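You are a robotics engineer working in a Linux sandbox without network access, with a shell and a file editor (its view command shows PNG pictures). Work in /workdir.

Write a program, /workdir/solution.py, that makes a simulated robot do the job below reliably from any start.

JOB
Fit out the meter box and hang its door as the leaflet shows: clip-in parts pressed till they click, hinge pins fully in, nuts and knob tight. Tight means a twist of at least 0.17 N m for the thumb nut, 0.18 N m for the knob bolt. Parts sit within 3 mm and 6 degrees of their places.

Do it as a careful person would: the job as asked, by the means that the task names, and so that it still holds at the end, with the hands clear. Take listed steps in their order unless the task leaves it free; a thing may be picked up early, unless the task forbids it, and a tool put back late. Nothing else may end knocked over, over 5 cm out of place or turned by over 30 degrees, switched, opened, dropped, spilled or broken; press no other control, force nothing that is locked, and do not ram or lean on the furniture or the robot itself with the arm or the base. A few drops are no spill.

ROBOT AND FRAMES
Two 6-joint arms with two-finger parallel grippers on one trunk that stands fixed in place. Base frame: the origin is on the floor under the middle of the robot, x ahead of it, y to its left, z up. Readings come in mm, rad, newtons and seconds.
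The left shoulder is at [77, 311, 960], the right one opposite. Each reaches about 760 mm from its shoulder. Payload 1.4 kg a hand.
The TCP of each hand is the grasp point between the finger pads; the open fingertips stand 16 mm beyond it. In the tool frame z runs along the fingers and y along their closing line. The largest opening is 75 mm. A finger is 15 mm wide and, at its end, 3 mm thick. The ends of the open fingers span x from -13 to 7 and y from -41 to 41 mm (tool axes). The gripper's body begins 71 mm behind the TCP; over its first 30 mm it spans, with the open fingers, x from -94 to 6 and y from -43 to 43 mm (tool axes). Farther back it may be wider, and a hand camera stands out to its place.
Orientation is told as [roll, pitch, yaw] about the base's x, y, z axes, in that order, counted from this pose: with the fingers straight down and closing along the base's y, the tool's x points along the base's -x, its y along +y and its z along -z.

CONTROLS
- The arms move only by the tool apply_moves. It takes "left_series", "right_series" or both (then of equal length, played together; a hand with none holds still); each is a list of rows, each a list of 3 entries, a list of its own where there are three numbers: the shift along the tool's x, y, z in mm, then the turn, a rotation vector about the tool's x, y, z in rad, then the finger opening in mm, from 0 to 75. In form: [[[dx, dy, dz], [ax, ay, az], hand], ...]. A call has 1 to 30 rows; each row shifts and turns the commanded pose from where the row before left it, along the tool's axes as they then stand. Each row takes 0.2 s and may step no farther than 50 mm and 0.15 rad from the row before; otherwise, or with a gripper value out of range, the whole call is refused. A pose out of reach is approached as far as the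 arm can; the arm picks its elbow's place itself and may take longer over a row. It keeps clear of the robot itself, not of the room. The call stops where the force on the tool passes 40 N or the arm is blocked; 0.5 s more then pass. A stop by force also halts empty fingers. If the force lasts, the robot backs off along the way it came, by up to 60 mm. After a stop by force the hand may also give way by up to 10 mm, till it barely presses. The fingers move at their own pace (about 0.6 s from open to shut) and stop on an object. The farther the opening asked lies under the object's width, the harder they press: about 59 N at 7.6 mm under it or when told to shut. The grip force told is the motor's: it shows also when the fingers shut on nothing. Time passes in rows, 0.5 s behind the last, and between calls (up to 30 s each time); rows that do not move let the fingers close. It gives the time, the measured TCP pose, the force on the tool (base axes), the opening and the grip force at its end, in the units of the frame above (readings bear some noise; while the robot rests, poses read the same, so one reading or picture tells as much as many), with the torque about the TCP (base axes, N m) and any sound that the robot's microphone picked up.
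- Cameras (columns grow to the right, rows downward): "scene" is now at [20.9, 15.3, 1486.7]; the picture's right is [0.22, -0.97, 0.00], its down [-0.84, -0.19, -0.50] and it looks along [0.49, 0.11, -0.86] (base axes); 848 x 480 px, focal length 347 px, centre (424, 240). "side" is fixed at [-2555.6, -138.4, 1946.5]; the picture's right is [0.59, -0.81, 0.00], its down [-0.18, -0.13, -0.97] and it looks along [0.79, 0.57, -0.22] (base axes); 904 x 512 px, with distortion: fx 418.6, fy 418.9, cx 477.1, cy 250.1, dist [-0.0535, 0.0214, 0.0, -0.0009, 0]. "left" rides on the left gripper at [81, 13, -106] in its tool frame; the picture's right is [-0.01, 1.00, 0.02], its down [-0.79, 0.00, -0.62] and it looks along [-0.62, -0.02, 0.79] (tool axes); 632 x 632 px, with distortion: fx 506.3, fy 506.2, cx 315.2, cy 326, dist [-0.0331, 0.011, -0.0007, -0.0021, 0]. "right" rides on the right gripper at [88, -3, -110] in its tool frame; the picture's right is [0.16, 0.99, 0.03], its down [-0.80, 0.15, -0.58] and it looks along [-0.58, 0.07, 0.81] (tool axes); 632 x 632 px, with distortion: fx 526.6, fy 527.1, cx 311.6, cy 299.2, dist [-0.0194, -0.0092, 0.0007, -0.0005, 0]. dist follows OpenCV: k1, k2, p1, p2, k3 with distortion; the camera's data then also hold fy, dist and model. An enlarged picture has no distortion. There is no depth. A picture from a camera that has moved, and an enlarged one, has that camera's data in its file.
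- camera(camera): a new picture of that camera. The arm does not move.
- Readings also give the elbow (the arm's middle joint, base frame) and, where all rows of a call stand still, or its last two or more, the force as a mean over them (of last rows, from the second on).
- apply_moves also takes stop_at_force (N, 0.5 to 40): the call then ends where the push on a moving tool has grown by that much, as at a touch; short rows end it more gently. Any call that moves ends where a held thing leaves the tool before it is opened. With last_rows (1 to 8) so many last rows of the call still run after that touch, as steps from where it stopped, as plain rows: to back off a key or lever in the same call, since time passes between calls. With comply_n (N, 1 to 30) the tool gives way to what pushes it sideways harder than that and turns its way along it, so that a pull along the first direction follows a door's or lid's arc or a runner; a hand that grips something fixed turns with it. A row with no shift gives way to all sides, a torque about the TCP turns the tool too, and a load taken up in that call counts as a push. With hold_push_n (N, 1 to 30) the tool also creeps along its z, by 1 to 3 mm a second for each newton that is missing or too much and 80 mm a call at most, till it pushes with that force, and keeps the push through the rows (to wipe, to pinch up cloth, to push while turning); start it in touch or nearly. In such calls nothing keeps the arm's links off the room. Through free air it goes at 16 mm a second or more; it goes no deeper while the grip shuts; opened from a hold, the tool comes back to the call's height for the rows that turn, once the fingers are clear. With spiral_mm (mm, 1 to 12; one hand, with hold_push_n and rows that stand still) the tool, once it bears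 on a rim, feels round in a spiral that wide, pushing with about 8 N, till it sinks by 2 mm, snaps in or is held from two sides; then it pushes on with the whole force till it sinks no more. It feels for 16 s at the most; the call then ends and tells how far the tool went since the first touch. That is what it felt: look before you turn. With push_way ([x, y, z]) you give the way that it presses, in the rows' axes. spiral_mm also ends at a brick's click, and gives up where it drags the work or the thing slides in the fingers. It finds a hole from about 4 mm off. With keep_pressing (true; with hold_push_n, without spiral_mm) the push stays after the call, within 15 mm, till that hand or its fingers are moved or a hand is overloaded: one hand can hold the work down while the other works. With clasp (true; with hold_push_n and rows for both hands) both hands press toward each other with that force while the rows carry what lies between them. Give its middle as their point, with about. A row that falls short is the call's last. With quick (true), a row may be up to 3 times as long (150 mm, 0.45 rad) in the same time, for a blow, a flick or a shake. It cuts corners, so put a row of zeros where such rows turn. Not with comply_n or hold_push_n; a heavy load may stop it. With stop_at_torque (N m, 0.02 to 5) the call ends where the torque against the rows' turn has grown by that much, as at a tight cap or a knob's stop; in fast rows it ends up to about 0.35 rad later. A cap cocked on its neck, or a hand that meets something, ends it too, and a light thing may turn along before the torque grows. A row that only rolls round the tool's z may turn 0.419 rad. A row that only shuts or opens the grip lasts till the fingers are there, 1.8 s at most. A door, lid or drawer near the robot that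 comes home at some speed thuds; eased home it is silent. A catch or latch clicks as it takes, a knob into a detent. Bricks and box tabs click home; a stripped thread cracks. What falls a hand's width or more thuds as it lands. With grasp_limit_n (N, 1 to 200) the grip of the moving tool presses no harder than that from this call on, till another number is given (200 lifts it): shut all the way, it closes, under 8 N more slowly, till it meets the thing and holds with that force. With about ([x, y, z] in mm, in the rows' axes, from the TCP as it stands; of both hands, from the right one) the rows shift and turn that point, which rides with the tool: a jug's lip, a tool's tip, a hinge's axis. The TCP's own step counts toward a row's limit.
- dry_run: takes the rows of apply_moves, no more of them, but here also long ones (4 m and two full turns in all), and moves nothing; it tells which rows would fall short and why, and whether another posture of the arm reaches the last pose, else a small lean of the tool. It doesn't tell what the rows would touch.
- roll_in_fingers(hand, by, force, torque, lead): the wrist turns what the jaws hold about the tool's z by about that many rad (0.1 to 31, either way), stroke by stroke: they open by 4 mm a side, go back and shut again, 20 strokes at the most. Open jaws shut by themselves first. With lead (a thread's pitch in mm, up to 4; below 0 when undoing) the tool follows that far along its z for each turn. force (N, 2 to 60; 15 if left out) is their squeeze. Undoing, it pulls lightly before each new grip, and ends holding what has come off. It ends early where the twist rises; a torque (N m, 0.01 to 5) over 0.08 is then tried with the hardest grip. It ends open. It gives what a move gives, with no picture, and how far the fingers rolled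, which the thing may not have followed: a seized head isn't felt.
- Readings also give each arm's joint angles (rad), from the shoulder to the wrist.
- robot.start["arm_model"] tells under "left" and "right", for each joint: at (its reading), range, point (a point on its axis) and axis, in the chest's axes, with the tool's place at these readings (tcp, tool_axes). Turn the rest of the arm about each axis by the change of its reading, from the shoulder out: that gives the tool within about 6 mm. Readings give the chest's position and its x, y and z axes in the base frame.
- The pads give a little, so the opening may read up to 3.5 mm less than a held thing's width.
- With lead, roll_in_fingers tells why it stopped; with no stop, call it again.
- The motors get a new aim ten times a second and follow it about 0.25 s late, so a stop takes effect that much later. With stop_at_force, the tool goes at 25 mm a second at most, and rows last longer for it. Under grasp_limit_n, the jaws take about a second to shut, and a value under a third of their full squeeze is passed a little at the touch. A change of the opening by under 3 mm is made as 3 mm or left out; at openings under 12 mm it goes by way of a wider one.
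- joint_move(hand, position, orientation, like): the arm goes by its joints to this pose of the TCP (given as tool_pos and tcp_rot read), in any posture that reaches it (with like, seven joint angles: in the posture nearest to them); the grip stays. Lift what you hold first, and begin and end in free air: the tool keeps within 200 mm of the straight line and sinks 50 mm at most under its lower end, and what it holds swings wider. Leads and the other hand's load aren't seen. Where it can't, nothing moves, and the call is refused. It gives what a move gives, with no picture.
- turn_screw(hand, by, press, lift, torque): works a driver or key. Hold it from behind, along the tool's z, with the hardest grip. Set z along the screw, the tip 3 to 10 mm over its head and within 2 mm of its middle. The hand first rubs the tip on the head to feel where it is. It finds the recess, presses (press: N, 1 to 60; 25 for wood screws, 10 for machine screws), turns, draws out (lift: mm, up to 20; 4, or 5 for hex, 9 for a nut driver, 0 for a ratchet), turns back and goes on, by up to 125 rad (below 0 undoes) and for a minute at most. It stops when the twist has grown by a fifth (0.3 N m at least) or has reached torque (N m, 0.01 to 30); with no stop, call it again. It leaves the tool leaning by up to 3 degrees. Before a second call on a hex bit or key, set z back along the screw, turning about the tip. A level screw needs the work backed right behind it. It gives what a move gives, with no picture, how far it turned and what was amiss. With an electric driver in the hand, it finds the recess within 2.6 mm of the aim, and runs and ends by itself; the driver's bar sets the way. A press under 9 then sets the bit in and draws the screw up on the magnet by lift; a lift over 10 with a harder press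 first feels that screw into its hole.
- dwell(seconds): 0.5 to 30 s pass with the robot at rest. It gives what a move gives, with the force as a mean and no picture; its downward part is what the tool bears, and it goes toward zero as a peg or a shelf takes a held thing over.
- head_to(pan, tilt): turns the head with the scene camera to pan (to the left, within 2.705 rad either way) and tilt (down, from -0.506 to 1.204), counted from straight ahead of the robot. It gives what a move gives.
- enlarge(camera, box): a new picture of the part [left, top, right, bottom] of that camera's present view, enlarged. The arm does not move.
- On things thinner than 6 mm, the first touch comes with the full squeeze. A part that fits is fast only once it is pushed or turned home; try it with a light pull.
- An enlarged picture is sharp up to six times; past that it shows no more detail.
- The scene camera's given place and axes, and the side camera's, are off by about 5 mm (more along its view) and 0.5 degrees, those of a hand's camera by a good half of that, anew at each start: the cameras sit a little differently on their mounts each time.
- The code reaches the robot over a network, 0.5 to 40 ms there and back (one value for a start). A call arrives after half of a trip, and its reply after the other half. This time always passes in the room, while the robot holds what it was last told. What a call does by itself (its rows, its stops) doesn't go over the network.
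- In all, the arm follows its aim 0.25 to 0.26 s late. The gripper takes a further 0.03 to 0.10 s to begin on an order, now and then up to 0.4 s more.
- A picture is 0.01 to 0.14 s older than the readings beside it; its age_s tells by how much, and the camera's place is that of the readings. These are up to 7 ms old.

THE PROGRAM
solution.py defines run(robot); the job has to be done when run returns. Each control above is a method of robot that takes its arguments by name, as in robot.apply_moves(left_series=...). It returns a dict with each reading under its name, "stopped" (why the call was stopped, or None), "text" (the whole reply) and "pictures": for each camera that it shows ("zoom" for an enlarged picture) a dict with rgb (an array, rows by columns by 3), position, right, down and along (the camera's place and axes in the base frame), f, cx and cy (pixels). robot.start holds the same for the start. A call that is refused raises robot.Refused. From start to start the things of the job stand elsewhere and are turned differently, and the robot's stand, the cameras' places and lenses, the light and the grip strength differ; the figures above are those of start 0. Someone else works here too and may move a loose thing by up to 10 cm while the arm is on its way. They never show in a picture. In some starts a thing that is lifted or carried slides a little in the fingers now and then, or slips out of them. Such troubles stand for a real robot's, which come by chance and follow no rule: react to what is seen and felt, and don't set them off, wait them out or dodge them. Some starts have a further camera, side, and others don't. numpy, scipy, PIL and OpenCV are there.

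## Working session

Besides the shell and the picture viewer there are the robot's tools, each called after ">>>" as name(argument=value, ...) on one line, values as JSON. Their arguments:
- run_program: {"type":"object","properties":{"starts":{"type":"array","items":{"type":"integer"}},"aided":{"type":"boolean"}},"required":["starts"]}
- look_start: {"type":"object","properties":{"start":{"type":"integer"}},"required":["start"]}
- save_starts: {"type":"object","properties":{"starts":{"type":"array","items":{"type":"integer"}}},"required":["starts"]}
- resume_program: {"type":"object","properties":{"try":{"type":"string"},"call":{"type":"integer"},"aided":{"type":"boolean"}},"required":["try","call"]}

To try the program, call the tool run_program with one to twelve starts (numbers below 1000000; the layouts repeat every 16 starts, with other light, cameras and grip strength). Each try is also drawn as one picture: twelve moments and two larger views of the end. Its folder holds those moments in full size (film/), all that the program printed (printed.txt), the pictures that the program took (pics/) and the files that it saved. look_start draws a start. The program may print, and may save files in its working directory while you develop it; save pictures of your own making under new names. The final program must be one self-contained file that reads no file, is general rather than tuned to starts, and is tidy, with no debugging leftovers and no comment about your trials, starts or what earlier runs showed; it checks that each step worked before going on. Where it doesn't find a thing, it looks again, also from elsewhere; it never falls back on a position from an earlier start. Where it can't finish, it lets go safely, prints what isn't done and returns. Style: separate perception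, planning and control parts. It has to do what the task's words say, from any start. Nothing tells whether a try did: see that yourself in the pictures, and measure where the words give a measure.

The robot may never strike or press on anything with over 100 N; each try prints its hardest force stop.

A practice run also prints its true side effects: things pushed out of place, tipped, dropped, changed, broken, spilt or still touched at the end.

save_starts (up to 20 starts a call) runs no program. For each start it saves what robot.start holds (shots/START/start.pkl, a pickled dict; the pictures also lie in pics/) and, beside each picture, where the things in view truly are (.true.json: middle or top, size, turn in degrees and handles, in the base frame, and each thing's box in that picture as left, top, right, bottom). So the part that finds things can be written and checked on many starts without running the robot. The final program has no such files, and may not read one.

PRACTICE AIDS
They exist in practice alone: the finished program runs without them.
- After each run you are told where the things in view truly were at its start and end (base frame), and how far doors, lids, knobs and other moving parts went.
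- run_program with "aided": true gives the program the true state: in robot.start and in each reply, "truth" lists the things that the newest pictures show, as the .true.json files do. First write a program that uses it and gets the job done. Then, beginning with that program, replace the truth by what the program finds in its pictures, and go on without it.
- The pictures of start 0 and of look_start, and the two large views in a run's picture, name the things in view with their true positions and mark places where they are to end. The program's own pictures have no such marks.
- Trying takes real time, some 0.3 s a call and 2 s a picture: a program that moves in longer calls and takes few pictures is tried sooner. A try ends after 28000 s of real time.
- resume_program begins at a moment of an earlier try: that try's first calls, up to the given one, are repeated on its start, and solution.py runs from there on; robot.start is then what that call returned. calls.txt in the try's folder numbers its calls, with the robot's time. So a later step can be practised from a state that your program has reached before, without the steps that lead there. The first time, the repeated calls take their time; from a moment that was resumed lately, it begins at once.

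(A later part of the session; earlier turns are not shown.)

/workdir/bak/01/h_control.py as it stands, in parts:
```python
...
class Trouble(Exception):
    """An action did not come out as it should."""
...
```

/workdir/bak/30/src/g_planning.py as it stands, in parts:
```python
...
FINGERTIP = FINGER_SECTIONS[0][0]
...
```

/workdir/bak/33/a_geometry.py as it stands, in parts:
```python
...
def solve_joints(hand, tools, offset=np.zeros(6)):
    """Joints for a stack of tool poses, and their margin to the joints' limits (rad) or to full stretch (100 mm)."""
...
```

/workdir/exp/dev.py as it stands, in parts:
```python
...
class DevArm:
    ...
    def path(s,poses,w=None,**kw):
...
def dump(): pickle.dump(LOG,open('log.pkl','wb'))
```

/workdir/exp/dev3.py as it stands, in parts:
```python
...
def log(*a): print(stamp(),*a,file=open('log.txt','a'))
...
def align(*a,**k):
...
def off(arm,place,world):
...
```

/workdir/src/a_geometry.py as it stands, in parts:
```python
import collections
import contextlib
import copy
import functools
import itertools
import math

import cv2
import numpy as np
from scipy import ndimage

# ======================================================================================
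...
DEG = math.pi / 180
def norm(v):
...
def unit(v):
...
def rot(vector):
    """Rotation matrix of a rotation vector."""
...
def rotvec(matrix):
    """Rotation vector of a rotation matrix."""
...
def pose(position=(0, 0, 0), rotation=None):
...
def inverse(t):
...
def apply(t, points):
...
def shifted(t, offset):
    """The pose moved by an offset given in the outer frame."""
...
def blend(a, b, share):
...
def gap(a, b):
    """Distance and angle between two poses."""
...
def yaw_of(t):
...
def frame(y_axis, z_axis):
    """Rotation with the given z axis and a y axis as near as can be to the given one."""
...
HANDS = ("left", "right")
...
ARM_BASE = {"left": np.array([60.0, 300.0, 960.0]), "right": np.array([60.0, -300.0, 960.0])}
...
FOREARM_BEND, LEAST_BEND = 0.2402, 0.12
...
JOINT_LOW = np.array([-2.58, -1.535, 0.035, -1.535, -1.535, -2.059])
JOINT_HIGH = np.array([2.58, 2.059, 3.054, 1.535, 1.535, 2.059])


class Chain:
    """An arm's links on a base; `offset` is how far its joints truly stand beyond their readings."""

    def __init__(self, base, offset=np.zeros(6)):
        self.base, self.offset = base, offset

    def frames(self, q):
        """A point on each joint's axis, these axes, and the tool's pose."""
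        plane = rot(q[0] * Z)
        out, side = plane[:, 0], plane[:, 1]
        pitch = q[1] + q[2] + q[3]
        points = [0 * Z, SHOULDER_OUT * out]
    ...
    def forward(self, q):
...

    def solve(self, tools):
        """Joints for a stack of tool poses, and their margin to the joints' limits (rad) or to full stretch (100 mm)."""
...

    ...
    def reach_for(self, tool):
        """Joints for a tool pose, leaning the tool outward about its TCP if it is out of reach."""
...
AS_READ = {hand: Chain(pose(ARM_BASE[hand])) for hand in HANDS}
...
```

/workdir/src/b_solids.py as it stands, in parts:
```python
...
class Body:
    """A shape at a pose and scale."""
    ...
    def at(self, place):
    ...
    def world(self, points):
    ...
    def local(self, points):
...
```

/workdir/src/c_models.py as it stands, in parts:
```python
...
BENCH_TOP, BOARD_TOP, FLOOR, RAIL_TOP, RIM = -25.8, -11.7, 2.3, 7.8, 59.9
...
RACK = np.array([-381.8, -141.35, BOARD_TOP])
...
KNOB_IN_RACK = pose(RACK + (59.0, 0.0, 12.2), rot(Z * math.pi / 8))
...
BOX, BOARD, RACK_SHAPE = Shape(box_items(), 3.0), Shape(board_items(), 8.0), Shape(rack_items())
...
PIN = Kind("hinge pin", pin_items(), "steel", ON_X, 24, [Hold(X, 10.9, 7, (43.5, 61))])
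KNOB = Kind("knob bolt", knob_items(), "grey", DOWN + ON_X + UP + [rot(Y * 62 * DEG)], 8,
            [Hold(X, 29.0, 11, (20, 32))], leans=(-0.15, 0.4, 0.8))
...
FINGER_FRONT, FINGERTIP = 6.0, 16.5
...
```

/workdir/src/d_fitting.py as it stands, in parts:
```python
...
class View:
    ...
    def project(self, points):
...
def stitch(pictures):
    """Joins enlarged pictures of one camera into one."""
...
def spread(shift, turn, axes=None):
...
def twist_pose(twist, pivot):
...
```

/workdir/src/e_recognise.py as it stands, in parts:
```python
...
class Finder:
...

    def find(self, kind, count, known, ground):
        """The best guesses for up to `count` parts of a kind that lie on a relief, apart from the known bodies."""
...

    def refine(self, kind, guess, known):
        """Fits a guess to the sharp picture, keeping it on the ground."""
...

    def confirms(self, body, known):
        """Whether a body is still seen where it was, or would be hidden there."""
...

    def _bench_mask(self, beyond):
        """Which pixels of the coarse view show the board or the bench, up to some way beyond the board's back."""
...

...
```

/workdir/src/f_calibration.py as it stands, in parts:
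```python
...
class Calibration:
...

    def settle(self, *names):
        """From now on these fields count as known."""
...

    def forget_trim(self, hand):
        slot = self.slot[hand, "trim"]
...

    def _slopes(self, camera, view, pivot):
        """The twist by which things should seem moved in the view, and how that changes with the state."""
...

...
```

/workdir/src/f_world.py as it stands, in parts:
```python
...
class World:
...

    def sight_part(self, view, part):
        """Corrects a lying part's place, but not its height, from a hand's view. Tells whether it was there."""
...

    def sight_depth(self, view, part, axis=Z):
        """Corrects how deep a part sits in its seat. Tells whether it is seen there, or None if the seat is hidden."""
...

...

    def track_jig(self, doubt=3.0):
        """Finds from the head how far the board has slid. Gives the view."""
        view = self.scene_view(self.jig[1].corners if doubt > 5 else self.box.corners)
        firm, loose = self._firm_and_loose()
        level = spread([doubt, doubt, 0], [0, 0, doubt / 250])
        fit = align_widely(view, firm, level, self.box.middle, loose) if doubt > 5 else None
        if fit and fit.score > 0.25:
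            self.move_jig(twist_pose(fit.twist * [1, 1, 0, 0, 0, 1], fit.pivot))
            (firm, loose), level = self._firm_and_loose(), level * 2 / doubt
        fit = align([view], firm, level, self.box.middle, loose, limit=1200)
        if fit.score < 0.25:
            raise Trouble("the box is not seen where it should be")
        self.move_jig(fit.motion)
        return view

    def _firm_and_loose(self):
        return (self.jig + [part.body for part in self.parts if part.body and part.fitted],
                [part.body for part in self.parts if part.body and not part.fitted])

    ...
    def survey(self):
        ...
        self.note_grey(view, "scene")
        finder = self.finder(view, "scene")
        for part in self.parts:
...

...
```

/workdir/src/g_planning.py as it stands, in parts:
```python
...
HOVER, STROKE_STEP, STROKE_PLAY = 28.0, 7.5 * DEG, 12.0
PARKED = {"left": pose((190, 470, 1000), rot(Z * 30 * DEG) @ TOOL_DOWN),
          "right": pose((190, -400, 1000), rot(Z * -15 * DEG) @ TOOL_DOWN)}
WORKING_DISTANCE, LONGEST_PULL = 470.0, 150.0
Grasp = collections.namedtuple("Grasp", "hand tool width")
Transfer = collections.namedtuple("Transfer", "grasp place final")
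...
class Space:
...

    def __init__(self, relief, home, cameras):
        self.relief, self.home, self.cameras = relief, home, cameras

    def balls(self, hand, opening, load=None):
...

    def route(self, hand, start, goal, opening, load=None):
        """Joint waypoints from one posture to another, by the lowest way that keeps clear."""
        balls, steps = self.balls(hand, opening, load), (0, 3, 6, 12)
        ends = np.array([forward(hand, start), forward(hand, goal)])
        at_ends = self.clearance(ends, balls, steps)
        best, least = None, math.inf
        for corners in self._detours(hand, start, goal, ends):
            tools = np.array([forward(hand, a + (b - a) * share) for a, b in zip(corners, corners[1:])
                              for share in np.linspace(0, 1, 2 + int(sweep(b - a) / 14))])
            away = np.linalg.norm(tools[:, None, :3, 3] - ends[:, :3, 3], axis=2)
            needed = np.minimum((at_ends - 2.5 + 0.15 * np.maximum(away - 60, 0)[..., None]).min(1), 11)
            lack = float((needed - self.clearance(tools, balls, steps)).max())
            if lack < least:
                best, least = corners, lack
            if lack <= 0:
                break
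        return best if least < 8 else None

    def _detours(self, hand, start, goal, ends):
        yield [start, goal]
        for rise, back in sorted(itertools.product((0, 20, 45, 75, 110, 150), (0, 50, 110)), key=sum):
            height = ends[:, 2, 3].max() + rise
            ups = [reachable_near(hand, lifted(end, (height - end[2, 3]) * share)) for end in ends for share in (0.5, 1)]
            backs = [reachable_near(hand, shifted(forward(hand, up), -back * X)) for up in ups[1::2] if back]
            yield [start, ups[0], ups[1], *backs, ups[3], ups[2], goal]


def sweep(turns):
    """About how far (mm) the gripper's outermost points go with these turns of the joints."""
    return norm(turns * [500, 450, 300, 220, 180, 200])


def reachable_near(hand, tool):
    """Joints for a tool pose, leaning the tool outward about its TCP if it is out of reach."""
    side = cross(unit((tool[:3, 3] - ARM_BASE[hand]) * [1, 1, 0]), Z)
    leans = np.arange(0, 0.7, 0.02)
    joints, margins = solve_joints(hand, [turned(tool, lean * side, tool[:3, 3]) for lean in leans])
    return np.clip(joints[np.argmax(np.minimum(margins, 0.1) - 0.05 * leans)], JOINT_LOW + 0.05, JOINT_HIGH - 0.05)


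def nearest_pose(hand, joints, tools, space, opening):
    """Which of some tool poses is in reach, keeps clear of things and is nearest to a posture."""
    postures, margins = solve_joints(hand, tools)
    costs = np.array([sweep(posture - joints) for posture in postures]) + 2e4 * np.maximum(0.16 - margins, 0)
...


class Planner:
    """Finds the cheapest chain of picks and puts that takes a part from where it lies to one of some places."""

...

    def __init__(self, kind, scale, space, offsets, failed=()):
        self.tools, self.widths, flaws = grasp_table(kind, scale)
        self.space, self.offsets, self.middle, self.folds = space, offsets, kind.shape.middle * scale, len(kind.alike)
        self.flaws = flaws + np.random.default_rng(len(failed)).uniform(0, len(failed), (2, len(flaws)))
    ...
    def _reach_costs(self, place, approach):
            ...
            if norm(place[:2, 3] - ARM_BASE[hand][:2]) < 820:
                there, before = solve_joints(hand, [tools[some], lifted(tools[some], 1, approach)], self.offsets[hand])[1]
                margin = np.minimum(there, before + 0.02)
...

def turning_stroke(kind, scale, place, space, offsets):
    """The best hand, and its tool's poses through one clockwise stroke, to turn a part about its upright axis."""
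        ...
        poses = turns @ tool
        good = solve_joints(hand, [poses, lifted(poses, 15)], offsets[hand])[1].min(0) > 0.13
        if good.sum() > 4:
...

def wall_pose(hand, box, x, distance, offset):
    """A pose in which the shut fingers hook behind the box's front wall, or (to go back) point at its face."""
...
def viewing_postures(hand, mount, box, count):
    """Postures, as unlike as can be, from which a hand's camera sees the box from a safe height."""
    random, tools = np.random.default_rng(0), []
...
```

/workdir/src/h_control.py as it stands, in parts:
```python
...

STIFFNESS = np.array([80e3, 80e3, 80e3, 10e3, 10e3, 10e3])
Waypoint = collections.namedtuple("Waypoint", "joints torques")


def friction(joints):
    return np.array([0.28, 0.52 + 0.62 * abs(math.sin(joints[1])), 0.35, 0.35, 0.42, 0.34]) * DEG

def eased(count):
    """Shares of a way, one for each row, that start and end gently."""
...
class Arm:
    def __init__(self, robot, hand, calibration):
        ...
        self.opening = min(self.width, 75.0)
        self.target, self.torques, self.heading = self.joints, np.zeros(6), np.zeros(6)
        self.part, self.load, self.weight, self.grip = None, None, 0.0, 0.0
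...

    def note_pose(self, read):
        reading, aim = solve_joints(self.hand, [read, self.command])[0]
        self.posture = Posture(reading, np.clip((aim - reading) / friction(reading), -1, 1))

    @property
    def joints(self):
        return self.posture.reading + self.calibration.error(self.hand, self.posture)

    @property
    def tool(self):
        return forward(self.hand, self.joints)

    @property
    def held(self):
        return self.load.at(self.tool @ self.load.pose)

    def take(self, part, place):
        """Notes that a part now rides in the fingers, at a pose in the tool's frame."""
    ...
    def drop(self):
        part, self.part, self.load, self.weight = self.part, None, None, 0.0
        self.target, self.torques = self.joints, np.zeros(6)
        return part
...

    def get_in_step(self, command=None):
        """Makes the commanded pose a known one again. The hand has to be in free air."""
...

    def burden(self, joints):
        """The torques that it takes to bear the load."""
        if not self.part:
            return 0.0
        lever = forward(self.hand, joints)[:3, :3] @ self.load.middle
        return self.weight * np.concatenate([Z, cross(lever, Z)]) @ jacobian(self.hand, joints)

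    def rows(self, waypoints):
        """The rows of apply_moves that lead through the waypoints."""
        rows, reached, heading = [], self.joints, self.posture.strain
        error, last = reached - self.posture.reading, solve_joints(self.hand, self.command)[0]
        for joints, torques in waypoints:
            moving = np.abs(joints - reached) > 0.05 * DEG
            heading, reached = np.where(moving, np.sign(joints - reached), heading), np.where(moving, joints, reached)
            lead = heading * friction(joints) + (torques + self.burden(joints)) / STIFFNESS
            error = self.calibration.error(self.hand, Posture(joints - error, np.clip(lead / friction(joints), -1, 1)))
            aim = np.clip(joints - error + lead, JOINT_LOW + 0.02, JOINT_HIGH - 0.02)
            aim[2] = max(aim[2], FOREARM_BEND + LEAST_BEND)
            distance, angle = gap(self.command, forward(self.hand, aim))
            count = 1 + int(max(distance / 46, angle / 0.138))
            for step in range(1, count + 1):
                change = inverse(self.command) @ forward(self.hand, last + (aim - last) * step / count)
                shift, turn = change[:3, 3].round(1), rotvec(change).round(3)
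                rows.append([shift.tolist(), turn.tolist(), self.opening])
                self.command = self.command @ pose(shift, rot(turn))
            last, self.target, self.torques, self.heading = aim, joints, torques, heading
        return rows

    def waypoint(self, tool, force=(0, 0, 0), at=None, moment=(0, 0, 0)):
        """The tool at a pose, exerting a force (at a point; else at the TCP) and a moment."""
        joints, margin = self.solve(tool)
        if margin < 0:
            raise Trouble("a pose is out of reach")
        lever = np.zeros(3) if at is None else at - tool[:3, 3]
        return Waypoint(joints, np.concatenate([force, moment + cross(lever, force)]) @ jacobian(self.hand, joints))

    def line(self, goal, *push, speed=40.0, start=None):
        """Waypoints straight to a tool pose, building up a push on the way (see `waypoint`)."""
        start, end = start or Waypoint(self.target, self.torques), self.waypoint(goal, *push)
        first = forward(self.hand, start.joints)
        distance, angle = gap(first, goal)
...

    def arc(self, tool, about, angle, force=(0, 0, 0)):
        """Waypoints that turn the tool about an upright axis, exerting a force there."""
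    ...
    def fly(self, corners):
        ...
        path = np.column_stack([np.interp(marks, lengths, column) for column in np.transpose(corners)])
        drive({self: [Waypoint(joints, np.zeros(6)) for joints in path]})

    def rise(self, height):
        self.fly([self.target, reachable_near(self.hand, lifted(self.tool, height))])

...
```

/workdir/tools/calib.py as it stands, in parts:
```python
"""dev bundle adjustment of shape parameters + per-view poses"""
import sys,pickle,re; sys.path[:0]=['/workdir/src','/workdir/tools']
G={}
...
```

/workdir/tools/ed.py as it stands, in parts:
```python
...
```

```bash
cd /workdir && cat > /tmp/e1.py <<'EOF'
import sys; sys.path.insert(0,'/workdir/tools')
from ed import *
# ---------------- calibration
f='src/f_calibration.py'
cut(f,'PLAY = ','    def settle(','''PLAY, FLEX = -np.array([0.16, 0.08, 0.05, 0.03, 0.05, 0.06]) * DEG, 0.07
DRIFT = np.append(np.array([0.15, 0.12, 0.15, 0.28, 0.3, 0.3]) * DEG, [1.2, 1.2, 1.2])
Posture = collections.namedtuple("Posture", "reading lead")


class Calibration:
    """A Kalman filter over the box's place and size, the cameras' mounts and the errors of the arms' readings.

    An arm's base stands a little off. A joint's true angle is its reading plus a fixed offset, some play and
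    flex against the way it is strained, and a small drift that holds only near the latest look.
    """

    def __init__(self, mounts):
        fields = {"box": (np.zeros(5), [25, 25, 25, 0.04, 0.04]),
                  "scene": (np.zeros(6), [6, 6, 9, 0.01, 0.01, 0.01])}
        for hand in HANDS:
            fields[hand] = np.zeros(6), [3, 3, 3.5, 0.005, 0.005, 0.005]
            fields[hand, "base"] = np.array([0, 0, 0, 0, -0.4 * DEG, 0]), [4, 4, 4, 0.5 * DEG, 0.5 * DEG, 0]
            fields[hand, "offset"] = np.zeros(6), np.array([1.5, 1.5, 2, 3, 3, 3]) * DEG
            fields[hand, "play"] = PLAY, np.full(6, 0.08 * DEG)
            fields[hand, "drift"] = np.zeros(9), DRIFT
        ends = np.cumsum([len(mean) for mean, _ in fields.values()])
        self.slot = {name: slice(end - len(mean), end) for (name, (mean, _)), end in zip(fields.items(), ends)}
        self.state = np.concatenate([mean for mean, _ in fields.values()])
        self.covariance = np.diag(np.concatenate([deviation for _, deviation in fields.values()]) ** 2)
        self.mounts = mounts

    def __getitem__(self, name):
        return self.state[self.slot[name]]

    @property
    def box(self):
        *position, yaw, scale = self["box"]
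        return Body(BOX, pose(position, rot(yaw * Z)), scale)

    @box.setter
    def box(self, body):
        self["box"][:] = *body.pose[:3, 3], yaw_of(body.pose), body.scale

    def mount(self, camera):
        """A hand camera's pose in its tool's frame; the scene camera's in the room."""
        return self.mounts[camera] @ pose(self[camera][:3], rot(self[camera][3:]))

    def chain(self, hand):
        base = self[hand, "base"]
        return Chain(pose(ARM_BASE[hand] + base[:3] + self[hand, "drift"][6:], rot(base[3:])), self[hand, "offset"])

    def error(self, hand, posture):
        """True joint angles less their readings; a posture's lead is how far the command lies ahead of these."""
        offset, slack = self[hand, "offset"], friction(posture.reading)
        strain = np.clip(posture.lead / slack, -1, 1)
        borne = AS_READ[hand].torques(posture.reading + offset, HAND_WEIGHT * Z, HAND_MIDDLE) / STIFFNESS
        flex = FLEX * (borne + posture.lead - strain * slack)
        return offset + self[hand, "drift"][:6] + self[hand, "play"] * strain - flex

''')
cut(f,'    def forget_trim(','    def _slopes(','''    def wander(self, hand, way):
        """Forgets a share of an arm's drift, the more the farther (mm) it goes."""
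        slot, kept = self.slot[hand, "drift"], math.exp(-way / 300)
        self.state[slot] *= kept
        self.covariance[slot] *= kept
        self.covariance[:, slot] *= kept
        self.covariance[slot, slot] += (1 - kept ** 2) * np.diag(DRIFT ** 2)

''')
f='src/a_geometry.py'
sub(f,'''JOINT_HIGH = np.array([2.58, 2.059, 3.054, 1.535, 1.535, 2.059])
''','''JOINT_HIGH = np.array([2.58, 2.059, 3.054, 1.535, 1.535, 2.059])
STIFFNESS = np.array([80e3, 80e3, 80e3, 10e3, 10e3, 10e3])
HAND_WEIGHT, HAND_MIDDLE = 8.8, (-39.0, 0.0, -96.0)


def friction(joints):
    """How far each joint's command has to lead before the joint moves."""
    return np.array([0.28, 0.52 + 0.62 * abs(math.sin(joints[1])), 0.35, 0.35, 0.42, 0.34]) * DEG


def sweep(turns):
    """About how far the gripper's outermost points go with these turns of the joints."""
    return norm(turns * [500, 450, 300, 220, 180, 200])
''')
sub(f,'''import collections
import contextlib
import copy
import functools
import itertools
import math

import cv2
import numpy as np
from scipy import ndimage
''','''"""Fits out the meter box and hangs its door.

Perception fits solid models of the kit to the edges in the cameras' pictures, which also calibrates the arms.
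Planning picks grasps, places to regrasp and ways through the air. Control moves the soft arms, fits the parts
in the leaflet's order, checks each step and recovers from trouble.
"""

import collections
import contextlib
import copy
import functools
import itertools
import math

import cv2
import numpy as np
from scipy import ndimage
''')
# ---------------- planning
f='src/g_planning.py'
cut(f,'PARKED = ','WORKING_DISTANCE,','''PARKED = {hand: AS_READ[hand].forward((pan, -0.55, 1.85, 1.4, 0, 0)) for hand, pan in zip(HANDS, (0.6, -0.15))}
''')
sub(f,'640 - x','610 - x')
sub(f,'''    def __init__(self, relief, home, cameras):
        self.relief, self.home, self.cameras = relief, home, cameras
''','''    def __init__(self, relief, home, chains, cameras):
        self.relief, self.home, self.chains, self.cameras = relief, home, chains, cameras
''')
cut(f,'    def route(','class Planner','''    def route(self, hand, start, goal, opening, load=None):
        """Joint waypoints from one posture to another, by the lowest way that keeps clear."""
        chain, balls, steps = self.chains[hand], self.balls(hand, opening, load), (0, 3, 6, 12)
        ends = np.array([chain.forward(start), chain.forward(goal)])
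        at_ends = self.clearance(ends, balls, steps)
        best, least = None, math.inf
        for between in detours(chain, ends):
            corners = [start, *between, goal]
            tools = np.array([chain.forward(a + (b - a) * share) for a, b in zip(corners, corners[1:])
                              for share in np.linspace(0, 1, 2 + int(sweep(b - a) / 14))])
            away = np.linalg.norm(tools[:, None, :3, 3] - ends[:, :3, 3], axis=2)
            needed = np.minimum((at_ends - 2.5 + 0.15 * np.maximum(away - 60, 0)[..., None]).min(1), 11)
            lack = float((needed - self.clearance(tools, balls, steps)).max())
            if lack < least:
                best, least = corners, lack
            if lack <= 0:
                break
        return best if least < 8 else None

    def nearest_pose(self, hand, joints, tools, opening):
        """Which of some tool poses is in reach, keeps clear of things and is nearest to a posture."""
        postures, margins = self.chains[hand].solve(tools)
        costs = np.array([sweep(posture - joints) for posture in postures]) + 2e4 * np.maximum(0.16 - margins, 0)
        costs += 1e3 * ramp(tools[:, 2, 2], -0.5, 0)
        some = np.argsort(costs)[:200]
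        free = self.clearance(tools[some], self.balls(hand, opening)).min(1)
        return some[np.argmin(costs[some] + 400 * np.maximum(2 - free, 0))]

    def roomy_opening(self, hand, tool, width):
        """A wide opening for a grasp that still leaves the fingers room, and that room."""
        openings = [min(width + spare, 75) for spare in (5, 7, 9, 12, 16)]
        rooms = [self.clearance(tool[None], self.balls(hand, opening)).min() for opening in openings]
        return max(zip(openings, rooms), key=lambda pair: 0.3 * pair[0] + min(pair[1], 4.0))


def detours(chain, ends):
    """Postures to pass through between two tool poses: none, then ever higher ones, and nearer to the robot."""
    yield []
    for rise, back in sorted(itertools.product((0, 20, 45, 75, 110, 150), (0, 50, 110)), key=sum):
        height = ends[:, 2, 3].max() + rise
        ups = [chain.reach_for(lifted(end, (height - end[2, 3]) * share)) for end in ends for share in (0.5, 1)]
        backs = [chain.reach_for(shifted(chain.forward(up), -back * X)) for up in ups[1::2] if back]
        yield [ups[0], ups[1], *backs, ups[3], ups[2]]


''')
sub(f,'space, offsets, failed=()','space, failed=()')
sub(f,'self.space, self.offsets, self.middle, self.folds = space, offsets, kind','self.space, self.middle, self.folds = space, kind')
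sub(f,'solve_joints(hand, [tools[some], lifted(tools[some], 1, approach)], self.offsets[hand])[1]','self.space.chains[hand].solve([tools[some], lifted(tools[some], 1, approach)])[1]')
sub(f,'place, space, offsets):','place, space):')
sub(f,'solve_joints(hand, [poses, lifted(poses, 15)], offsets[hand])','space.chains[hand].solve([poses, lifted(poses, 15)])')
cut(f,'def wall_pose(','    """Postures, as','''def wall_pose(chain, box, x, pulling):
    """A pose in which the shut fingers hook behind the box's front wall, or else point at its face."""
    if pulling:
        spot, leans = box.world((x, -100.4, RIM)), np.arange(0.1, 0.9, 0.03)
        outward = chain.outward(spot)
    else:
        spot, leans = box.world((x, -102, 30)), np.arange(0.9, 1.1, 0.03)
        outward = unit(chain.outward(spot) + 2 * box.pose[:3, 1])
    turns = [frame(-box.pose[:3, 0], math.sin(lean) * outward - math.cos(lean) * Z) for lean in leans]
    tools = [pose(spot - turn @ WALL_CONTACT[pulling], turn) for turn in turns]
    margins = chain.solve([tools, lifted(tools, 20)])[1].min(0)
    return tools[np.argmax(np.minimum(margins, 0.14) - 0.01 * leans)]


def viewing_postures(chain, mount, box, count):
''')
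sub(f,'solve_joints(hand, tools)','chain.solve(tools)')
sub(f,'Grasp = coll','WALL_CONTACT = {True: (FINGER_FRONT, 0, -18), False: (-6, 0, FINGERTIP)}\nGrasp = coll')
# ---------------- control
f='src/h_control.py'
cut(f,'STIFFNESS = ','def eased','''Waypoint = collections.namedtuple("Waypoint", "joints torques")


''')
cut(f,'    def note_pose(','    @property\n    def held','''    def note_pose(self, read):
        reading, aim = AS_READ[self.hand].solve([read, self.command])[0]
        self.posture = Posture(reading, aim - reading)

    @property
    def chain(self):
        return self.calibration.chain(self.hand)

    @property
    def joints(self):
        return self.posture.reading + self.calibration.error(self.hand, self.posture)

    @property
    def tool(self):
        return self.chain.forward(self.joints)

''')
cut(f,'    def solve(','    def get_in_step','')
cut(f,'    def burden(','    def arc(','''    def burden(self, joints):
        """The torques that it takes to bear the load."""
        return self.chain.torques(joints, self.weight * Z, self.load.middle) if self.part else 0.0

    def rows(self, waypoints):
        """The rows of apply_moves that lead through the waypoints."""
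        rows, chain, reached = [], AS_READ[self.hand], self.joints
        heading = np.clip(self.posture.lead / friction(reached), -1, 1)
        error, last = reached - self.posture.reading, chain.solve(self.command)[0]
        for joints, torques in waypoints:
            moving = np.abs(joints - reached) > 0.05 * DEG
            heading, reached = np.where(moving, np.sign(joints - reached), heading), np.where(moving, joints, reached)
            lead = heading * friction(joints) + (torques + self.burden(joints)) / STIFFNESS
            error = self.calibration.error(self.hand, Posture(joints - error, lead))
            aim = np.clip(joints - error + lead, JOINT_LOW + 0.02, JOINT_HIGH - 0.02)
            aim[2] = max(aim[2], FOREARM_BEND + LEAST_BEND)
            distance, angle = gap(self.command, chain.forward(aim))
            count = 1 + int(max(distance / 46, angle / 0.138))
            for step in range(1, count + 1):
                change = inverse(self.command) @ chain.forward(last + (aim - last) * step / count)
                shift, turn = change[:3, 3].round(1), rotvec(change).round(3)
                rows.append([shift.tolist(), turn.tolist(), self.opening])
                self.command = self.command @ pose(shift, rot(turn))
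            last, self.target, self.torques = aim, joints, torques
        return rows

    def waypoint(self, tool, force=(0, 0, 0), at=None):
        """The tool at a pose, exerting a force at a point (else at the TCP)."""
        joints, margin = self.chain.solve(tool)
        if margin < 0:
            raise Trouble("a pose is out of reach")
        return Waypoint(joints, self.chain.torques(joints, force, 0 * Z if at is None else apply(inverse(tool), at)))

    def line(self, goal, *push, speed=40.0, start=None):
        """Waypoints straight to a tool pose, building up a push on the way (see `waypoint`)."""
        start, end = start or Waypoint(self.target, self.torques), self.waypoint(goal, *push)
        first = self.chain.forward(start.joints)
        distance, angle = gap(first, goal)
        strain = np.abs((end.torques - start.torques) / STIFFNESS).max()
        shares = eased(min(2 + int(max(distance, 150 * angle, 200 * strain) / (0.2 * speed)), 26))
        joints = self.chain.solve([blend(first, goal, share) for share in shares])[0]
        return [Waypoint(q, start.torques + share * (end.torques - start.torques)) for q, share in zip(joints, shares)]

''')
sub(f,'self.target, self.torques, self.heading = self.joints, np.zeros(6), np.zeros(6)','self.target, self.torques = self.joints, np.zeros(6)')
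sub(f,'''        drive({self: [Waypoint(joints, np.zeros(6)) for joints in path]})''','''        self.calibration.wander(self.hand, lengths[-1])
        drive({self: [Waypoint(joints, np.zeros(6)) for joints in path]})''')
sub(f,'reachable_near(self.hand, lifted(self.tool, height))','self.chain.reach_for(lifted(self.tool, height))')
EOF
python3 /tmp/e1.py && grep -n "solve_joints\|forward(hand\|jacobian\|reachable_near\|offsets\b\|forget_trim\|strain\|\.solve(" src/[fghij]*.py | grep -v "^src/d_" | cut -c1-150; grep -h -i "leant\|heard" runs/036_start*/log.txt | sed 's/^\[[0-9 s]*\]//' | sort | uniq -c | sort -rn | head -8 | cut -c1-300
```

```text
src/f_calibration.py:16:    flex against the way it is strained, and a small drift that holds only near the latest look.
src/f_calibration.py:57:        strain = np.clip(posture.lead / slack, -1, 1)
src/f_calibration.py:59:        flex = FLEX * (borne + posture.lead - strain * slack)
src/f_calibration.py:60:        return offset + self[hand, "drift"][:6] + self[hand, "play"] * strain - flex
src/f_world.py:109:        self.calibration.forget_trim(arm.hand)
src/g_planning.py:133:        postures, margins = self.chains[hand].solve(tools)
src/g_planning.py:179:                there, before = self.space.chains[hand].solve([tools[some], lifted(tools[some], 1, approach)])[1]
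src/g_planning.py:252:        good = space.chains[hand].solve([poses, lifted(poses, 15)])[1].min(0) > 0.13
src/g_planning.py:311:    margins = chain.solve([tools, lifted(tools, 20)])[1].min(0)
src/g_planning.py:322:    joints, margins = chain.solve(tools)
src/h_control.py:41:        reading, aim = AS_READ[self.hand].solve([read, self.command])[0]
src/h_control.py:87:        error, last = reached - self.posture.reading, chain.solve(self.command)[0]
src/h_control.py:107:        joints, margin = self.chain.solve(tool)
src/h_control.py:117:        strain = np.abs((end.torques - start.torques) / STIFFNESS).max()
src/h_control.py:118:        shares = eased(min(2 + int(max(distance, 150 * angle, 200 * strain) / (0.2 * speed)), 26))
src/h_control.py:119:        joints = self.chain.solve([blend(first, goal, share) for share in shares])[0]
src/i_handling.py:33:            arm.fly([arm.joints, arm.solve(PARKED[hand])[0]])
src/i_handling.py:39:    def offsets(self):
src/i_handling.py:50:        goal = reachable_near(arm.hand, tool)
src/i_handling.py:144:                    self.travel(arm, forward(hand, joints))
src/i_handling.py:182:            planner = Planner(part.kind, box.scale, self.space(part), self.offsets, part.failed_grasps)
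src/j_job.py:165:        plan = turning_stroke(part.kind, world.box.scale, place, self.space(part), self.offsets)
     25  NOTE heard: snap
     12  NOTE the right forearm leant on something, up to 5 N
      7  NOTE the right forearm leant on something, up to 9 N
      7  NOTE the right forearm leant on something, up to 7 N
      6  NOTE the right forearm leant on something, up to 8 N
      3  NOTE the right forearm leant on something, up to 6 N
      3  NOTE the right forearm leant on something, up to 4 N
      3  NOTE the right forearm leant on something, up to 10 N
```

```bash
cd /workdir/tools && cat d_find.py; sed -n 1,12p calib.py; cd ..; for r in 0 2 3 4; do echo == $r; grep -h "confirm" runs/036_start$r/log.txt | sed 's/.*\] \([0-9]\.[0-9]*\) n\([0-9]*\).*/\1/' | tr '\n' ' ' | cut -c1-600; echo; done
```

```text
from calib import *
import time
J=pickle.load(open('/workdir/data/jigs2.pkl','rb')); ims=[]; res={}
ORDER=[(DOOR,1),(FUSE_BOARD,1),(METER,1),(WINDOW,1),(SWITCH,1),(COVER,1),(CARRIER,3),(LINK,1),(CABLE_GROMMET,2),(EARTH_GROMMET,1),(NUT,2)]
def crop(m,b,r=45):
    u=m.project(b.middle).astype(int); r=int(max(r,b.radius*2.2)); p=dict(m.p); x,y=max(u[0]-r,0),max(u[1]-r,0); p['rgb']=m.rgb[y:u[1]+r,x:u[0]+r]; p['cx']-=x; p['cy']-=y; v=V(p); v.pose=m.pose
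    return cv2.resize(draw(v,[b],3),(190,190),interpolation=cv2.INTER_AREA)
if __name__=='__main__':
  for n in [int(a) for a in sys.argv[1:]] or range(16):
    L=pickle.load(open(f'/workdir/data/scene{n}.pkl','rb')); T,s,C=J[n]; m=V(stitch(L[1:])); m.pose=C; t0=time.time()
    known=[Body(x,T,s) for x in(BOX,BOARD,RACK_SHAPE)]; F=Finder(m,known[0],known[0],np.median(m.rgb[tuple(m.project(known[0].world(np.random.default_rng(0).uniform(BOX.low, BOX.high, (400, 3))))[:,::-1].astype(int).T)],axis=0)); o=f'{n:2d}'; res[n]=[]
    known+=[Body(k.shape,T@pose(p[:3,3]*s,p[:3,:3]),s) for k,p in zip((KNOB,PIN,PIN),[KNOB_IN_RACK]+PINS_IN_RACK)]
    extra=[] if F.confirms(known[3],known[:3]) else [(KNOB,1)]
    if extra: del known[3]
    for kind,c in ORDER[:4]+extra+ORDER[4:]:
        f=F.find(kind,c+1,known,bench_relief(known[0],known[:3]+[b for b in known[3:] if b.radius>90])); o+=' '+kind.name.split()[-1][:2]; tr=[t for t in L[0]['truth'] if t['name']==kind.name]
        for sc,b,lean,_ in f[:c]:
            known.append(b); o+=f' {sc*100:.0f}'; res[n].append((kind.name,b.pose)); tilt=math.acos(np.clip(b.pose[2,2],-1,1))/DEG; bad=kind is KNOB or lean or (tilt>20 and kind not in(CARRIER,SWITCH))
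            if tr:
                t=min(tr,key=lambda t:norm(t['centre']-b.middle)); e=norm(t['centre']-b.middle)-0.008*norm(b.middle-known[2].middle)
                if e>3.5 or abs(tilt-t['tilt'])>6: o+=f'(!{e:.0f} t{tilt:.0f}/{t["tilt"]:.0f})'; bad=True
            if bad: ims.append((crop(m,b),f'{n} {kind.name[-5:]} {tilt:.0f}'))
        o+=f'|{f[c][0]*100:.0f}' if len(f)>c else '|-' if len(f)==c else ' MISSING'
    print(o,f'{time.time()-t0:.0f}s')
  ims=ims[:50]; sheet([i[0] for i in ims],10,'/tmp/s.jpg',[i[1] for i in ims])
  if len(res)==16: pickle.dump(res,open('/workdir/data/found.pkl','wb'))
"""dev bundle adjustment of shape parameters + per-view poses"""
import sys,pickle,re; sys.path[:0]=['/workdir/src','/workdir/tools']
G={}
import glob
for f in sorted(glob.glob('/workdir/src/*.py')): exec(compile(open(f).read(),f,'exec'),G)
globals().update({k:v for k,v in G.items() if not k.startswith('__')})
from sheet import sheet
np.set_printoptions(precision=2,suppress=True,linewidth=200)
class V(View):
    def __init__(s,p): View.__init__(s,p); s.p=p; s.mask=None
def finger_masks(L):
    M={}
== 0
0.56 0.46 0.46 0.73 0.73 0.65 0.69 0.56 0.75 0.78 0.67 0.62 0.59 0.69 0.81 0.79 0.80 0.78 0.68 0.46 0.48 0.74 0.71 0.66 0.78 0.59 0.77 0.79 0.70 0.64 0.63 0.61 0.80 0.79 0.79 0.73 0.70 0.47 0.47 0.74 0.66 0.79 0.58 0.76 0.80 0.68 0.64 0.66 0.62 0.70 0.46 0.46 0.74 0.66 0.77 0.59 0.77 0.79 0.70 0.64 0.65 0.60 0.46 0.47 0.74 0.66 0.77 0.60 0.77 0.79 0.46 0.64 0.58 0.45 0.47 0.74 0.67 0.77 0.61 0.69 0.79 0.46 0.45 0.79 0.60 0.27 0.79 0.60 0.78 0.60 0.78 0.59 0.78 0.60 0.78 0.60 0.78 0.60 0.79 0.61 0.79 0.60 0.78 0.61 0.78 0.60 0.78 0.61 0.78 0.60 0.78 0.60 0.78 0.60 

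== 2
0.56 0.48 0.43 0.72 0.73 0.65 0.81 0.56 0.70 0.82 0.72 0.56 0.57 0.66 0.80 0.80 0.79 0.70 0.46 0.44 0.71 0.73 0.65 0.82 0.56 0.70 0.82 0.72 0.56 0.57 0.66 0.80 0.81 0.79 0.70 0.47 0.44 0.72 0.73 0.65 0.81 0.56 0.70 0.82 0.72 0.56 0.57 0.66 0.80 0.80 0.79 0.77 0.70 0.46 0.44 0.73 0.75 0.64 0.79 0.60 0.70 0.80 0.71 0.62 0.62 0.70 0.82 0.80 0.82 0.80 0.75 0.47 0.47 0.74 0.64 0.79 0.61 0.71 0.79 0.57 0.70 0.45 0.46 0.73 0.64 0.79 0.61 0.72 0.80 0.42 0.70 0.46 0.46 0.74 0.64 0.79 0.61 0.72 0.80 0.42 0.70 0.46 0.46 0.73 0.64 0.79 0.61 0.72 0.80 0.41 0.70 0.46 0.46 0.73 0.64 0.79 0.61 0.72 0.80 0.42 

== 3
0.57 0.50 0.48 0.71 0.71 0.63 0.74 0.57 0.66 0.90 0.76 0.62 0.64 0.66 0.80 0.79 0.83 0.79 0.71 0.50 0.49 0.71 0.71 0.63 0.75 0.56 0.65 0.88 0.73 0.62 0.66 0.67 0.81 0.78 0.79 0.71 0.72 0.51 0.48 0.71 0.70 0.62 0.76 0.57 0.66 0.89 0.73 0.62 0.61 0.66 0.81 0.80 0.79 0.71 0.71 0.51 0.50 

== 4
0.61 0.49 0.49 0.70 0.71 0.63 0.78 0.57 0.71 0.74 0.62 0.70 0.61 0.58 0.15 0.57 0.77 0.75 0.73 0.47 0.48 0.70 0.70 0.62 0.78 0.61 0.71 0.75 0.62 0.69 0.61 0.58 0.81 0.80 0.78 0.75 0.72 0.45 0.47 0.69 0.71 0.68 0.82 0.57 0.66 0.77 0.59 0.67 0.59 0.61 0.81 0.80 0.79 0.73 0.70 0.45 0.47 0.81 0.82 0.82 0.82 0.82 0.82 0.82 0.81 
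```

```bash
cd /workdir && cat > /tmp/e2.py <<'EOF'
import sys; sys.path.insert(0,'/workdir/tools')
from ed import *
f='src/e_recognise.py'
cut(f,'    def find(self','    def refine(','''    def find(self, kind, count, known, ground, earlier=()):
        """The best guesses, new or earlier ones, for up to `count` parts of a kind that lie on a relief."""
        self.ground = ground
        guesses = [guess for site in self._sites(kind, 2 * count + 7, known) for guess in self._guesses(kind, site)]
        guesses = best_first(guesses)[:8 + 6 * count]
        guesses = [self.refine(kind, guess, known) for guess in guesses if guess.score > 0.35 * guesses[0].score]
        found = []
        for guess in best_first([*guesses, *earlier]):
            if len(found) < count and self._covered(guess.body, [other.body for other in found]) < 0.3:
                found.append(guess)
        return found

''')
cut(f,'    def confirms(','    def _bench_mask','''    def recheck(self, kind, body, known):
        """The guess that a part is still where it was; this is taken as sure if it would be hidden there."""
        fit = align([self.view], [body], spread([2.0, 2.0, 0.5], min(1.5 / body.radius, 0.08)), None, known, 40)
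        score = fit.score * (0.7 + 0.3 * self._colour_share(kind, body.at(fit.motion @ body.pose)))
        return Guess(1.0 if fit.samples < 25 else score * ramp(norm(fit.twist[:3]), 12, 4), body, False, 0.0)

''')
f='src/f_world.py'
sub(f,'self.calibration.forget_trim(arm.hand)','self.calibration.wander(arm.hand, 30)')
cut(f,'    def sight_part(','    def sight_depth','''    def sight_part(self, arm, view, part):
        """Corrects a lying part's place, and the hand's height over it, from a view. Tells whether it was there."""
        body, near = part.body, [other for other in self.bodies(part) if other.distance(part.body.middle) < 200]
        turn = min(3.0 / body.radius, 0.1)
        doubt, least = spread([2.2, 2.2, 0.5], [0.25 * turn, 0.25 * turn, 0.8 * turn]), part.kind.least_score
        eye = view.pose
        fit = self.calibration.observe(self._among_jig(arm.hand, arm), view, [body], body.middle, doubt, least, near)
        if fit.score >= least:
            twist = pose_twist(view.pose @ inverse(eye) @ fit.motion, body.middle)
            twist = np.linalg.solve(fit.information + np.linalg.inv(doubt @ doubt.T), fit.information @ twist)
            part.body = body.at(twist_pose(twist, body.middle) @ body.pose)
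        return fit.score >= least

''')
cut(f,'    def track_jig(','    def _firm_and_loose','''    def track_jig(self, doubt=3.0):
        """Finds from the head how far the board has slid."""
        def found(share):
            firm, loose = self._firm_and_loose()
            level = spread([share, min(share, 15), 0], [0, 0, min(share, 20) / 250])
            fit = (align_widely(view, firm, level, self.box.middle, loose) if share > 5
                   else align([view], firm, level, self.box.middle, loose, limit=1200))
            if fit.score > 0.3:
                self.move_jig(twist_pose(fit.twist * [1, 1, 0, 0, 0, 1], fit.pivot))
            return fit.score > 0.3

        for doubt in (doubt, 50.0):
            view = self.scene_view(self.jig[1].corners if doubt > 5 else self.box.corners)
            if found(doubt) and (doubt <= 5 or found(2.0)):
                return
        raise Trouble("the box is not seen where it should be")

''')
cut(f,'        finder = self.finder(view, "scene")',None,'''        finder, earlier = self.finder(view, "scene"), collections.defaultdict(list)
        for part in self.parts:
            if part.body and not part.fitted:
                guess = finder.recheck(part.kind, part.body, self.bodies(part))
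                if guess.score < 1.6 * part.kind.least_score:
                    part.body = None
                    earlier[part.kind].append(guess)
        for strictness in (1.5, 0.9):
            self.find_missing(finder, strictness, earlier)

    def find_missing(self, finder, strictness=1.35, earlier=None):
        for kind in dict.fromkeys(part.kind for part in self.parts if not part.body):
            missing = [part for part in self.parts if part.kind is kind and not part.body]
            ground = self.relief(*(part for part in self.parts if not (part.fitted or part.kind.large)))
            guesses = finder.find(kind, len(missing), self.bodies(), ground, earlier[kind] if earlier else ())
            for part, guess in zip(missing, guesses):
                if guess.score > strictness * kind.least_score:
                    part.body = guess.body
''')
EOF
python3 /tmp/e2.py; grep -h " jig" runs/036_start*/log.txt | awk '{print $4}' | sort | uniq -c | tr '\n' ' '
cat > tools/d_find.py <<'EOF'
from calib import *
import time
J=pickle.load(open('/workdir/data/jigs2.pkl','rb')); ims=[]; res={}
def crop(m,b,r=45):
    u=m.project(b.middle).astype(int); r=int(max(r,b.radius*2.2)); p=dict(m.p); x,y=max(u[0]-r,0),max(u[1]-r,0); p['rgb']=m.rgb[y:u[1]+r,x:u[0]+r]; p['cx']-=x; p['cy']-=y; v=V(p); v.pose=m.pose
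    return cv2.resize(draw(v,[b],3),(190,190),interpolation=cv2.INTER_AREA)
O=['']
_f,_r=Finder.find,Finder.recheck
def find(s,kind,c,*a):
    g=_f(s,kind,c+1,*a); O[0]+=' '+kind.name.split()[-1][:2]+' '+' '.join(f'{x.score*100:.0f}' for x in g[:c])+(f'|{g[c].score*100:.0f}' if len(g)>c else '|-'); return g[:c]
def recheck(s,*a): g=_r(s,*a); O[0]+=f' r{g.score*100:.0f}'; return g
Finder.find,Finder.recheck=find,recheck
if __name__=='__main__':
  for n in [int(a) for a in sys.argv[1:]] or range(16):
    L=pickle.load(open(f'/workdir/data/scene{n}.pkl','rb')); T,s,C=J[n]; m=V(stitch(L[1:])); m.pose=C; t0=time.time(); O[0]=f'{n:2d}'
    w=World.__new__(World); w.greys={}; w.calibration=Calibration({'scene':C}); w.calibration.box=Body(BOX,T,s); w.overview=m; w.scene_view=lambda p:m; w.take_stock()
    res[n]=[(p.kind.name,p.body.pose) for p in w.parts if p.body]; o=O[0]
    for p in w.parts:
        kind,b=p.kind,p.body
        if not b: o+=' MISSING '+kind.name; continue
        tr=[t for t in L[0]['truth'] if t['name']==kind.name]; tilt=math.acos(np.clip(b.pose[2,2],-1,1))/DEG; bad=kind is KNOB and gap(b.pose,w.box.place(KNOB_IN_RACK))[0]>1
        if tr and kind is not PIN:
            t=min(tr,key=lambda t:norm(t['centre']-b.middle)); e=norm(t['centre']-b.middle)-0.008*norm(b.middle-w.jig[2].middle)
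            if e>3.5 or abs(tilt-t['tilt'])>6: o+=f'(!{kind.name[-5:]} {e:.0f} t{tilt:.0f}/{t["tilt"]:.0f})'; bad=True
        if bad: ims.append((crop(m,b),f'{n} {kind.name[-5:]} {tilt:.0f}'))
    print(o,f'{time.time()-t0:.0f}s',flush=True)
  ims=ims[:50]; ims and sheet([i[0] for i in ims],8,'/tmp/s.jpg',[i[1] for i in ims])
  if len(res)==16: pickle.dump(res,open('/workdir/data/found.pkl','wb'))
EOF
cd tools; export OMP_NUM_THREADS=1; python3 d_find.py
```

```text
      5 0.49      10 0.50       5 0.51       4 0.52       4 0.53       8 0.54      11 0.55       2 0.56       2 0.57       1 0.58       5 0.59       6 0.60       3 0.61       3 0.63       4 0.64       4 0.65       4 0.66       3 0.67       2 0.68  0 r52 r45 r47 do 67|- bo 61|- me 62|5 wi 67|- sw 75|10 co 77|- ca 66 63 59|5 li 64|- gr 75 70|- gr 79|- nu 74 65|- 15s
 1 r4 r45 r46 do 59|6 bo 68|- me 58|- wi 74|- bo 33|28 sw 61|24 co 72|- ca 67 63 57|- li 61|4 gr 75 57|22 gr 77|- nu 77 70|- bo 28|10 18s
 2 r55 r48 r49 do 68|- bo 67|- me 64|9 wi 75|- sw 53|26 co 80|- ca 60 58 52|- li 62|- gr 46 43|- gr 80|- nu 75 64|- gr 43|16 17s
 3 r51 r46 r46 do 61|- bo 63|- me 57|-5 wi 73|- sw 60|26 co 88|- ca 74 62 56|-10 li 55|- gr 73 62|- gr 77|- nu 72 64|- 16s
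 4 r56 r48 r49 do 64|- bo 64|- me 61|8 wi 83|- sw 69|25 co 74|- ca 63 62 57|-14 li 60|- gr 49 48|10 gr 75|- nu 76 71|-(!ommet -1 t28/44) 15s
 5 r58 r49 r50 do 69|- bo 69|- me 55|13 wi 63|- sw 61|20 co 74|- ca 69 60 52|- li 66|- gr 76 76|- gr 63|- nu 71 70|- 15s
 6 r53 r45 r43 do 60|-4 bo 62|- me 55|- wi 55|7 sw 64|24 co 74|- ca 69 59 47|- li 55|8 gr 74 58|- gr 73|- nu 61 31|- nu 31|- 17s
 7 r41 r43 r45 do 62|-5 bo 70|- me 65|- wi 51|- bo 46|30 sw 63|23 co 83|- ca 64 54 53|- li 59|- gr 77 61|- gr 77|- nu 77 65|- 16s
 8 r55 r47 r47 do 65|- bo 69|- me 65|- wi 66|- sw 68|22 co 71|- ca 63 54 52|- li 46|- gr 76 76|18 gr 65|- nu 70 58|- 15s
 9 r57 r48 r47 do 56|-11 bo 69|- me 53|-6 wi 70|- sw 69|20 co 73|- ca 69 69 59|- li 56|-2 gr 76 76|- gr 75|- nu 76 57|- 17s
10 r6 r49 r47 do 65|2 bo 64|- me 61|- wi 83|- bo 36|34 sw 62|19 co 80|- ca 59 54 53|15 li 55|- gr 75 70|12 gr 62|- nu 60 34|- bo 41|6 nu 34|16 18s
11 r57 r48 r49 do 66|- bo 66|- me 64|-5 wi 78|- sw 69|19 co 65|- ca 71 63 57|- li 61|- gr 60 38|- gr 77|- nu 73 71|- gr 38|- 17s
12 r54 r46 r47 do 51|- bo 62|- me 58|-11 wi 68|- sw 71|20 co 82|- ca 58 56 55|13 li 60|- gr 75 70|0 gr 72|- nu 75 63|- 15s
13 r55 r49 r47 do 58|15 bo 67|- me 58|5 wi 71|20 sw 60|20 co 78|- ca 65 62 58|11 li 58|- gr 75 73|- gr 75|- nu 80 66|- 16s
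14 r52 r47 r47 do 60|- bo 65|- me 55|- wi 80|- sw 55|18 co 78|- ca 61 56 55|- li 56|- gr 76 71|7 gr 79|- nu 75 64|- 16s
15 r53 r45 r46 do 66|- bo 48|- me 65|- wi 73|- sw 64|22 co 76|- ca 67 67 61|- li 65|- gr 75 74|- gr 74|- nu 78 72|- 15s
```

View /tmp/s.jpg

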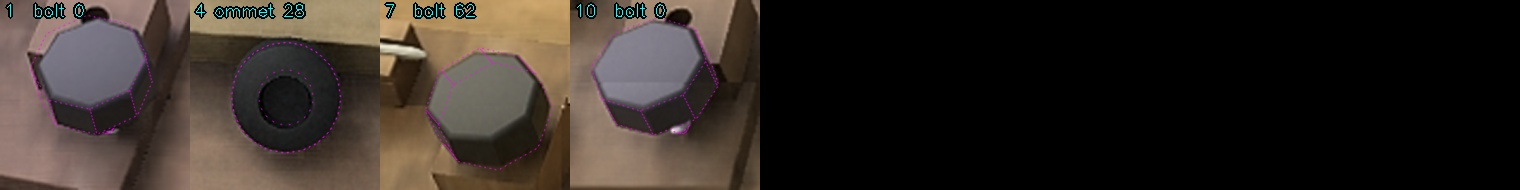

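```bash
cd /workdir/tools && export OMP_NUM_THREADS=1 && cat > /tmp/k.py <<'EOF'
import sys; sys.path.insert(0,'/workdir/tools')
from d_find import *
for n in (1,10,7,3):
    L=pickle.load(open(f'/workdir/data/scene{n}.pkl','rb')); T,s,C=J[n]; m=V(stitch(L[1:])); m.pose=C
    w=World.__new__(World); w.greys={}; w.calibration=Calibration({'scene':C}); w.calibration.box=Body(BOX,T,s); w.overview=m; w.scene_view=lambda p:m; w.take_stock()
    F=w.finder(m,'scene'); p=[p for p in w.parts if p.kind is KNOB][0]; F.ground=w.relief(*w.parts)
    b=Body(KNOB.shape,w.box.place(KNOB_IN_RACK),s); f=align([m],[b],spread([2,2,.5],[.05,.05,.3]),None,w.bodies(p),100); print(n,'rack',f.score,f.twist[:3],f.twist[3:]/DEG,F._colour_share(KNOB,b.at(f.motion@b.pose)))
    b=p.body; f=align([m],[b],spread([1,1,.5],.05),None,w.bodies(p),100); b2=b.at(f.motion@b.pose); print('  found',f.score,f.twist[:3],f.twist[3:]/DEG,F._colour_share(KNOB,b2),F._size_credit(b),F._topples(b),w.box.local(b2.pose[:3,3])-RACK)
    u=F.coarse.project(b2.world((0,0,32))).astype(int); c=F.coarse.rgb[u[1],u[0]]; print('  ',c,w.greys['scene'],np.log((c+8.)/(w.greys['scene']+8)),F.colours['grey'][u[1],u[0]])
EOF
python3 /tmp/k.py
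```

```text
1 rack 0.12289977235923288 [ 2.57 -2.64  0.07] [ 1.03  1.4  24.65] 0.4806628544099372
  found 0.3625487399424289 [-0.25 -0.71 -0.14] [-2.03  0.25 -1.25] 0.8017675390566029 0.9533833939062645 0.0 [ 68.47 -22.3    7.58]
   [119 115 129] [87. 85. 91.] [0.29 0.28 0.32] 1.0
10 rack 0.1385696556098992 [ 1.1  -2.51 -0.03] [ 0.81 -0.83 22.96] 0.3113889476889753
  found 0.43981855893587035 [-0.32  0.09 -0.07] [-0.    1.98  1.26] 0.9014517463214025 0.9651580154692441 0.0 [ 60.13 -24.42   7.67]
   [129 125 137] [110. 107. 110.] [0.15 0.15 0.21] 0.9319431
7 rack 0.6107519273209618 [-0.11 -0.17 -0.  ] [ -2.81   2.01 -17.81] 0.9600170199076334
  found 0.5162248483484291 [-0.    0.   -0.04] [ 0.62  0.06 -0.32] 0.9600413701305651 0.9588743718468559 0.0 [44.04 14.62 29.06]
   [105 102  93] [101.   97.5  82. ] [0.04 0.04 0.12] 1.0
3 rack 0.5793417405151544 [-0.36 -0.22 -0.04] [-2.25  3.64  0.16] 0.8028103149130836
  found 0.5807498543872498 [-0.29 -0.16 -0.09] [-1.96  3.64  0.21] 0.8035615766131408 0.9789421001650244 0.0 [59.81 -1.27 12.15]
   [155 155 156] [101.   99.5  94. ] [0.4  0.42 0.47] 1.0
```

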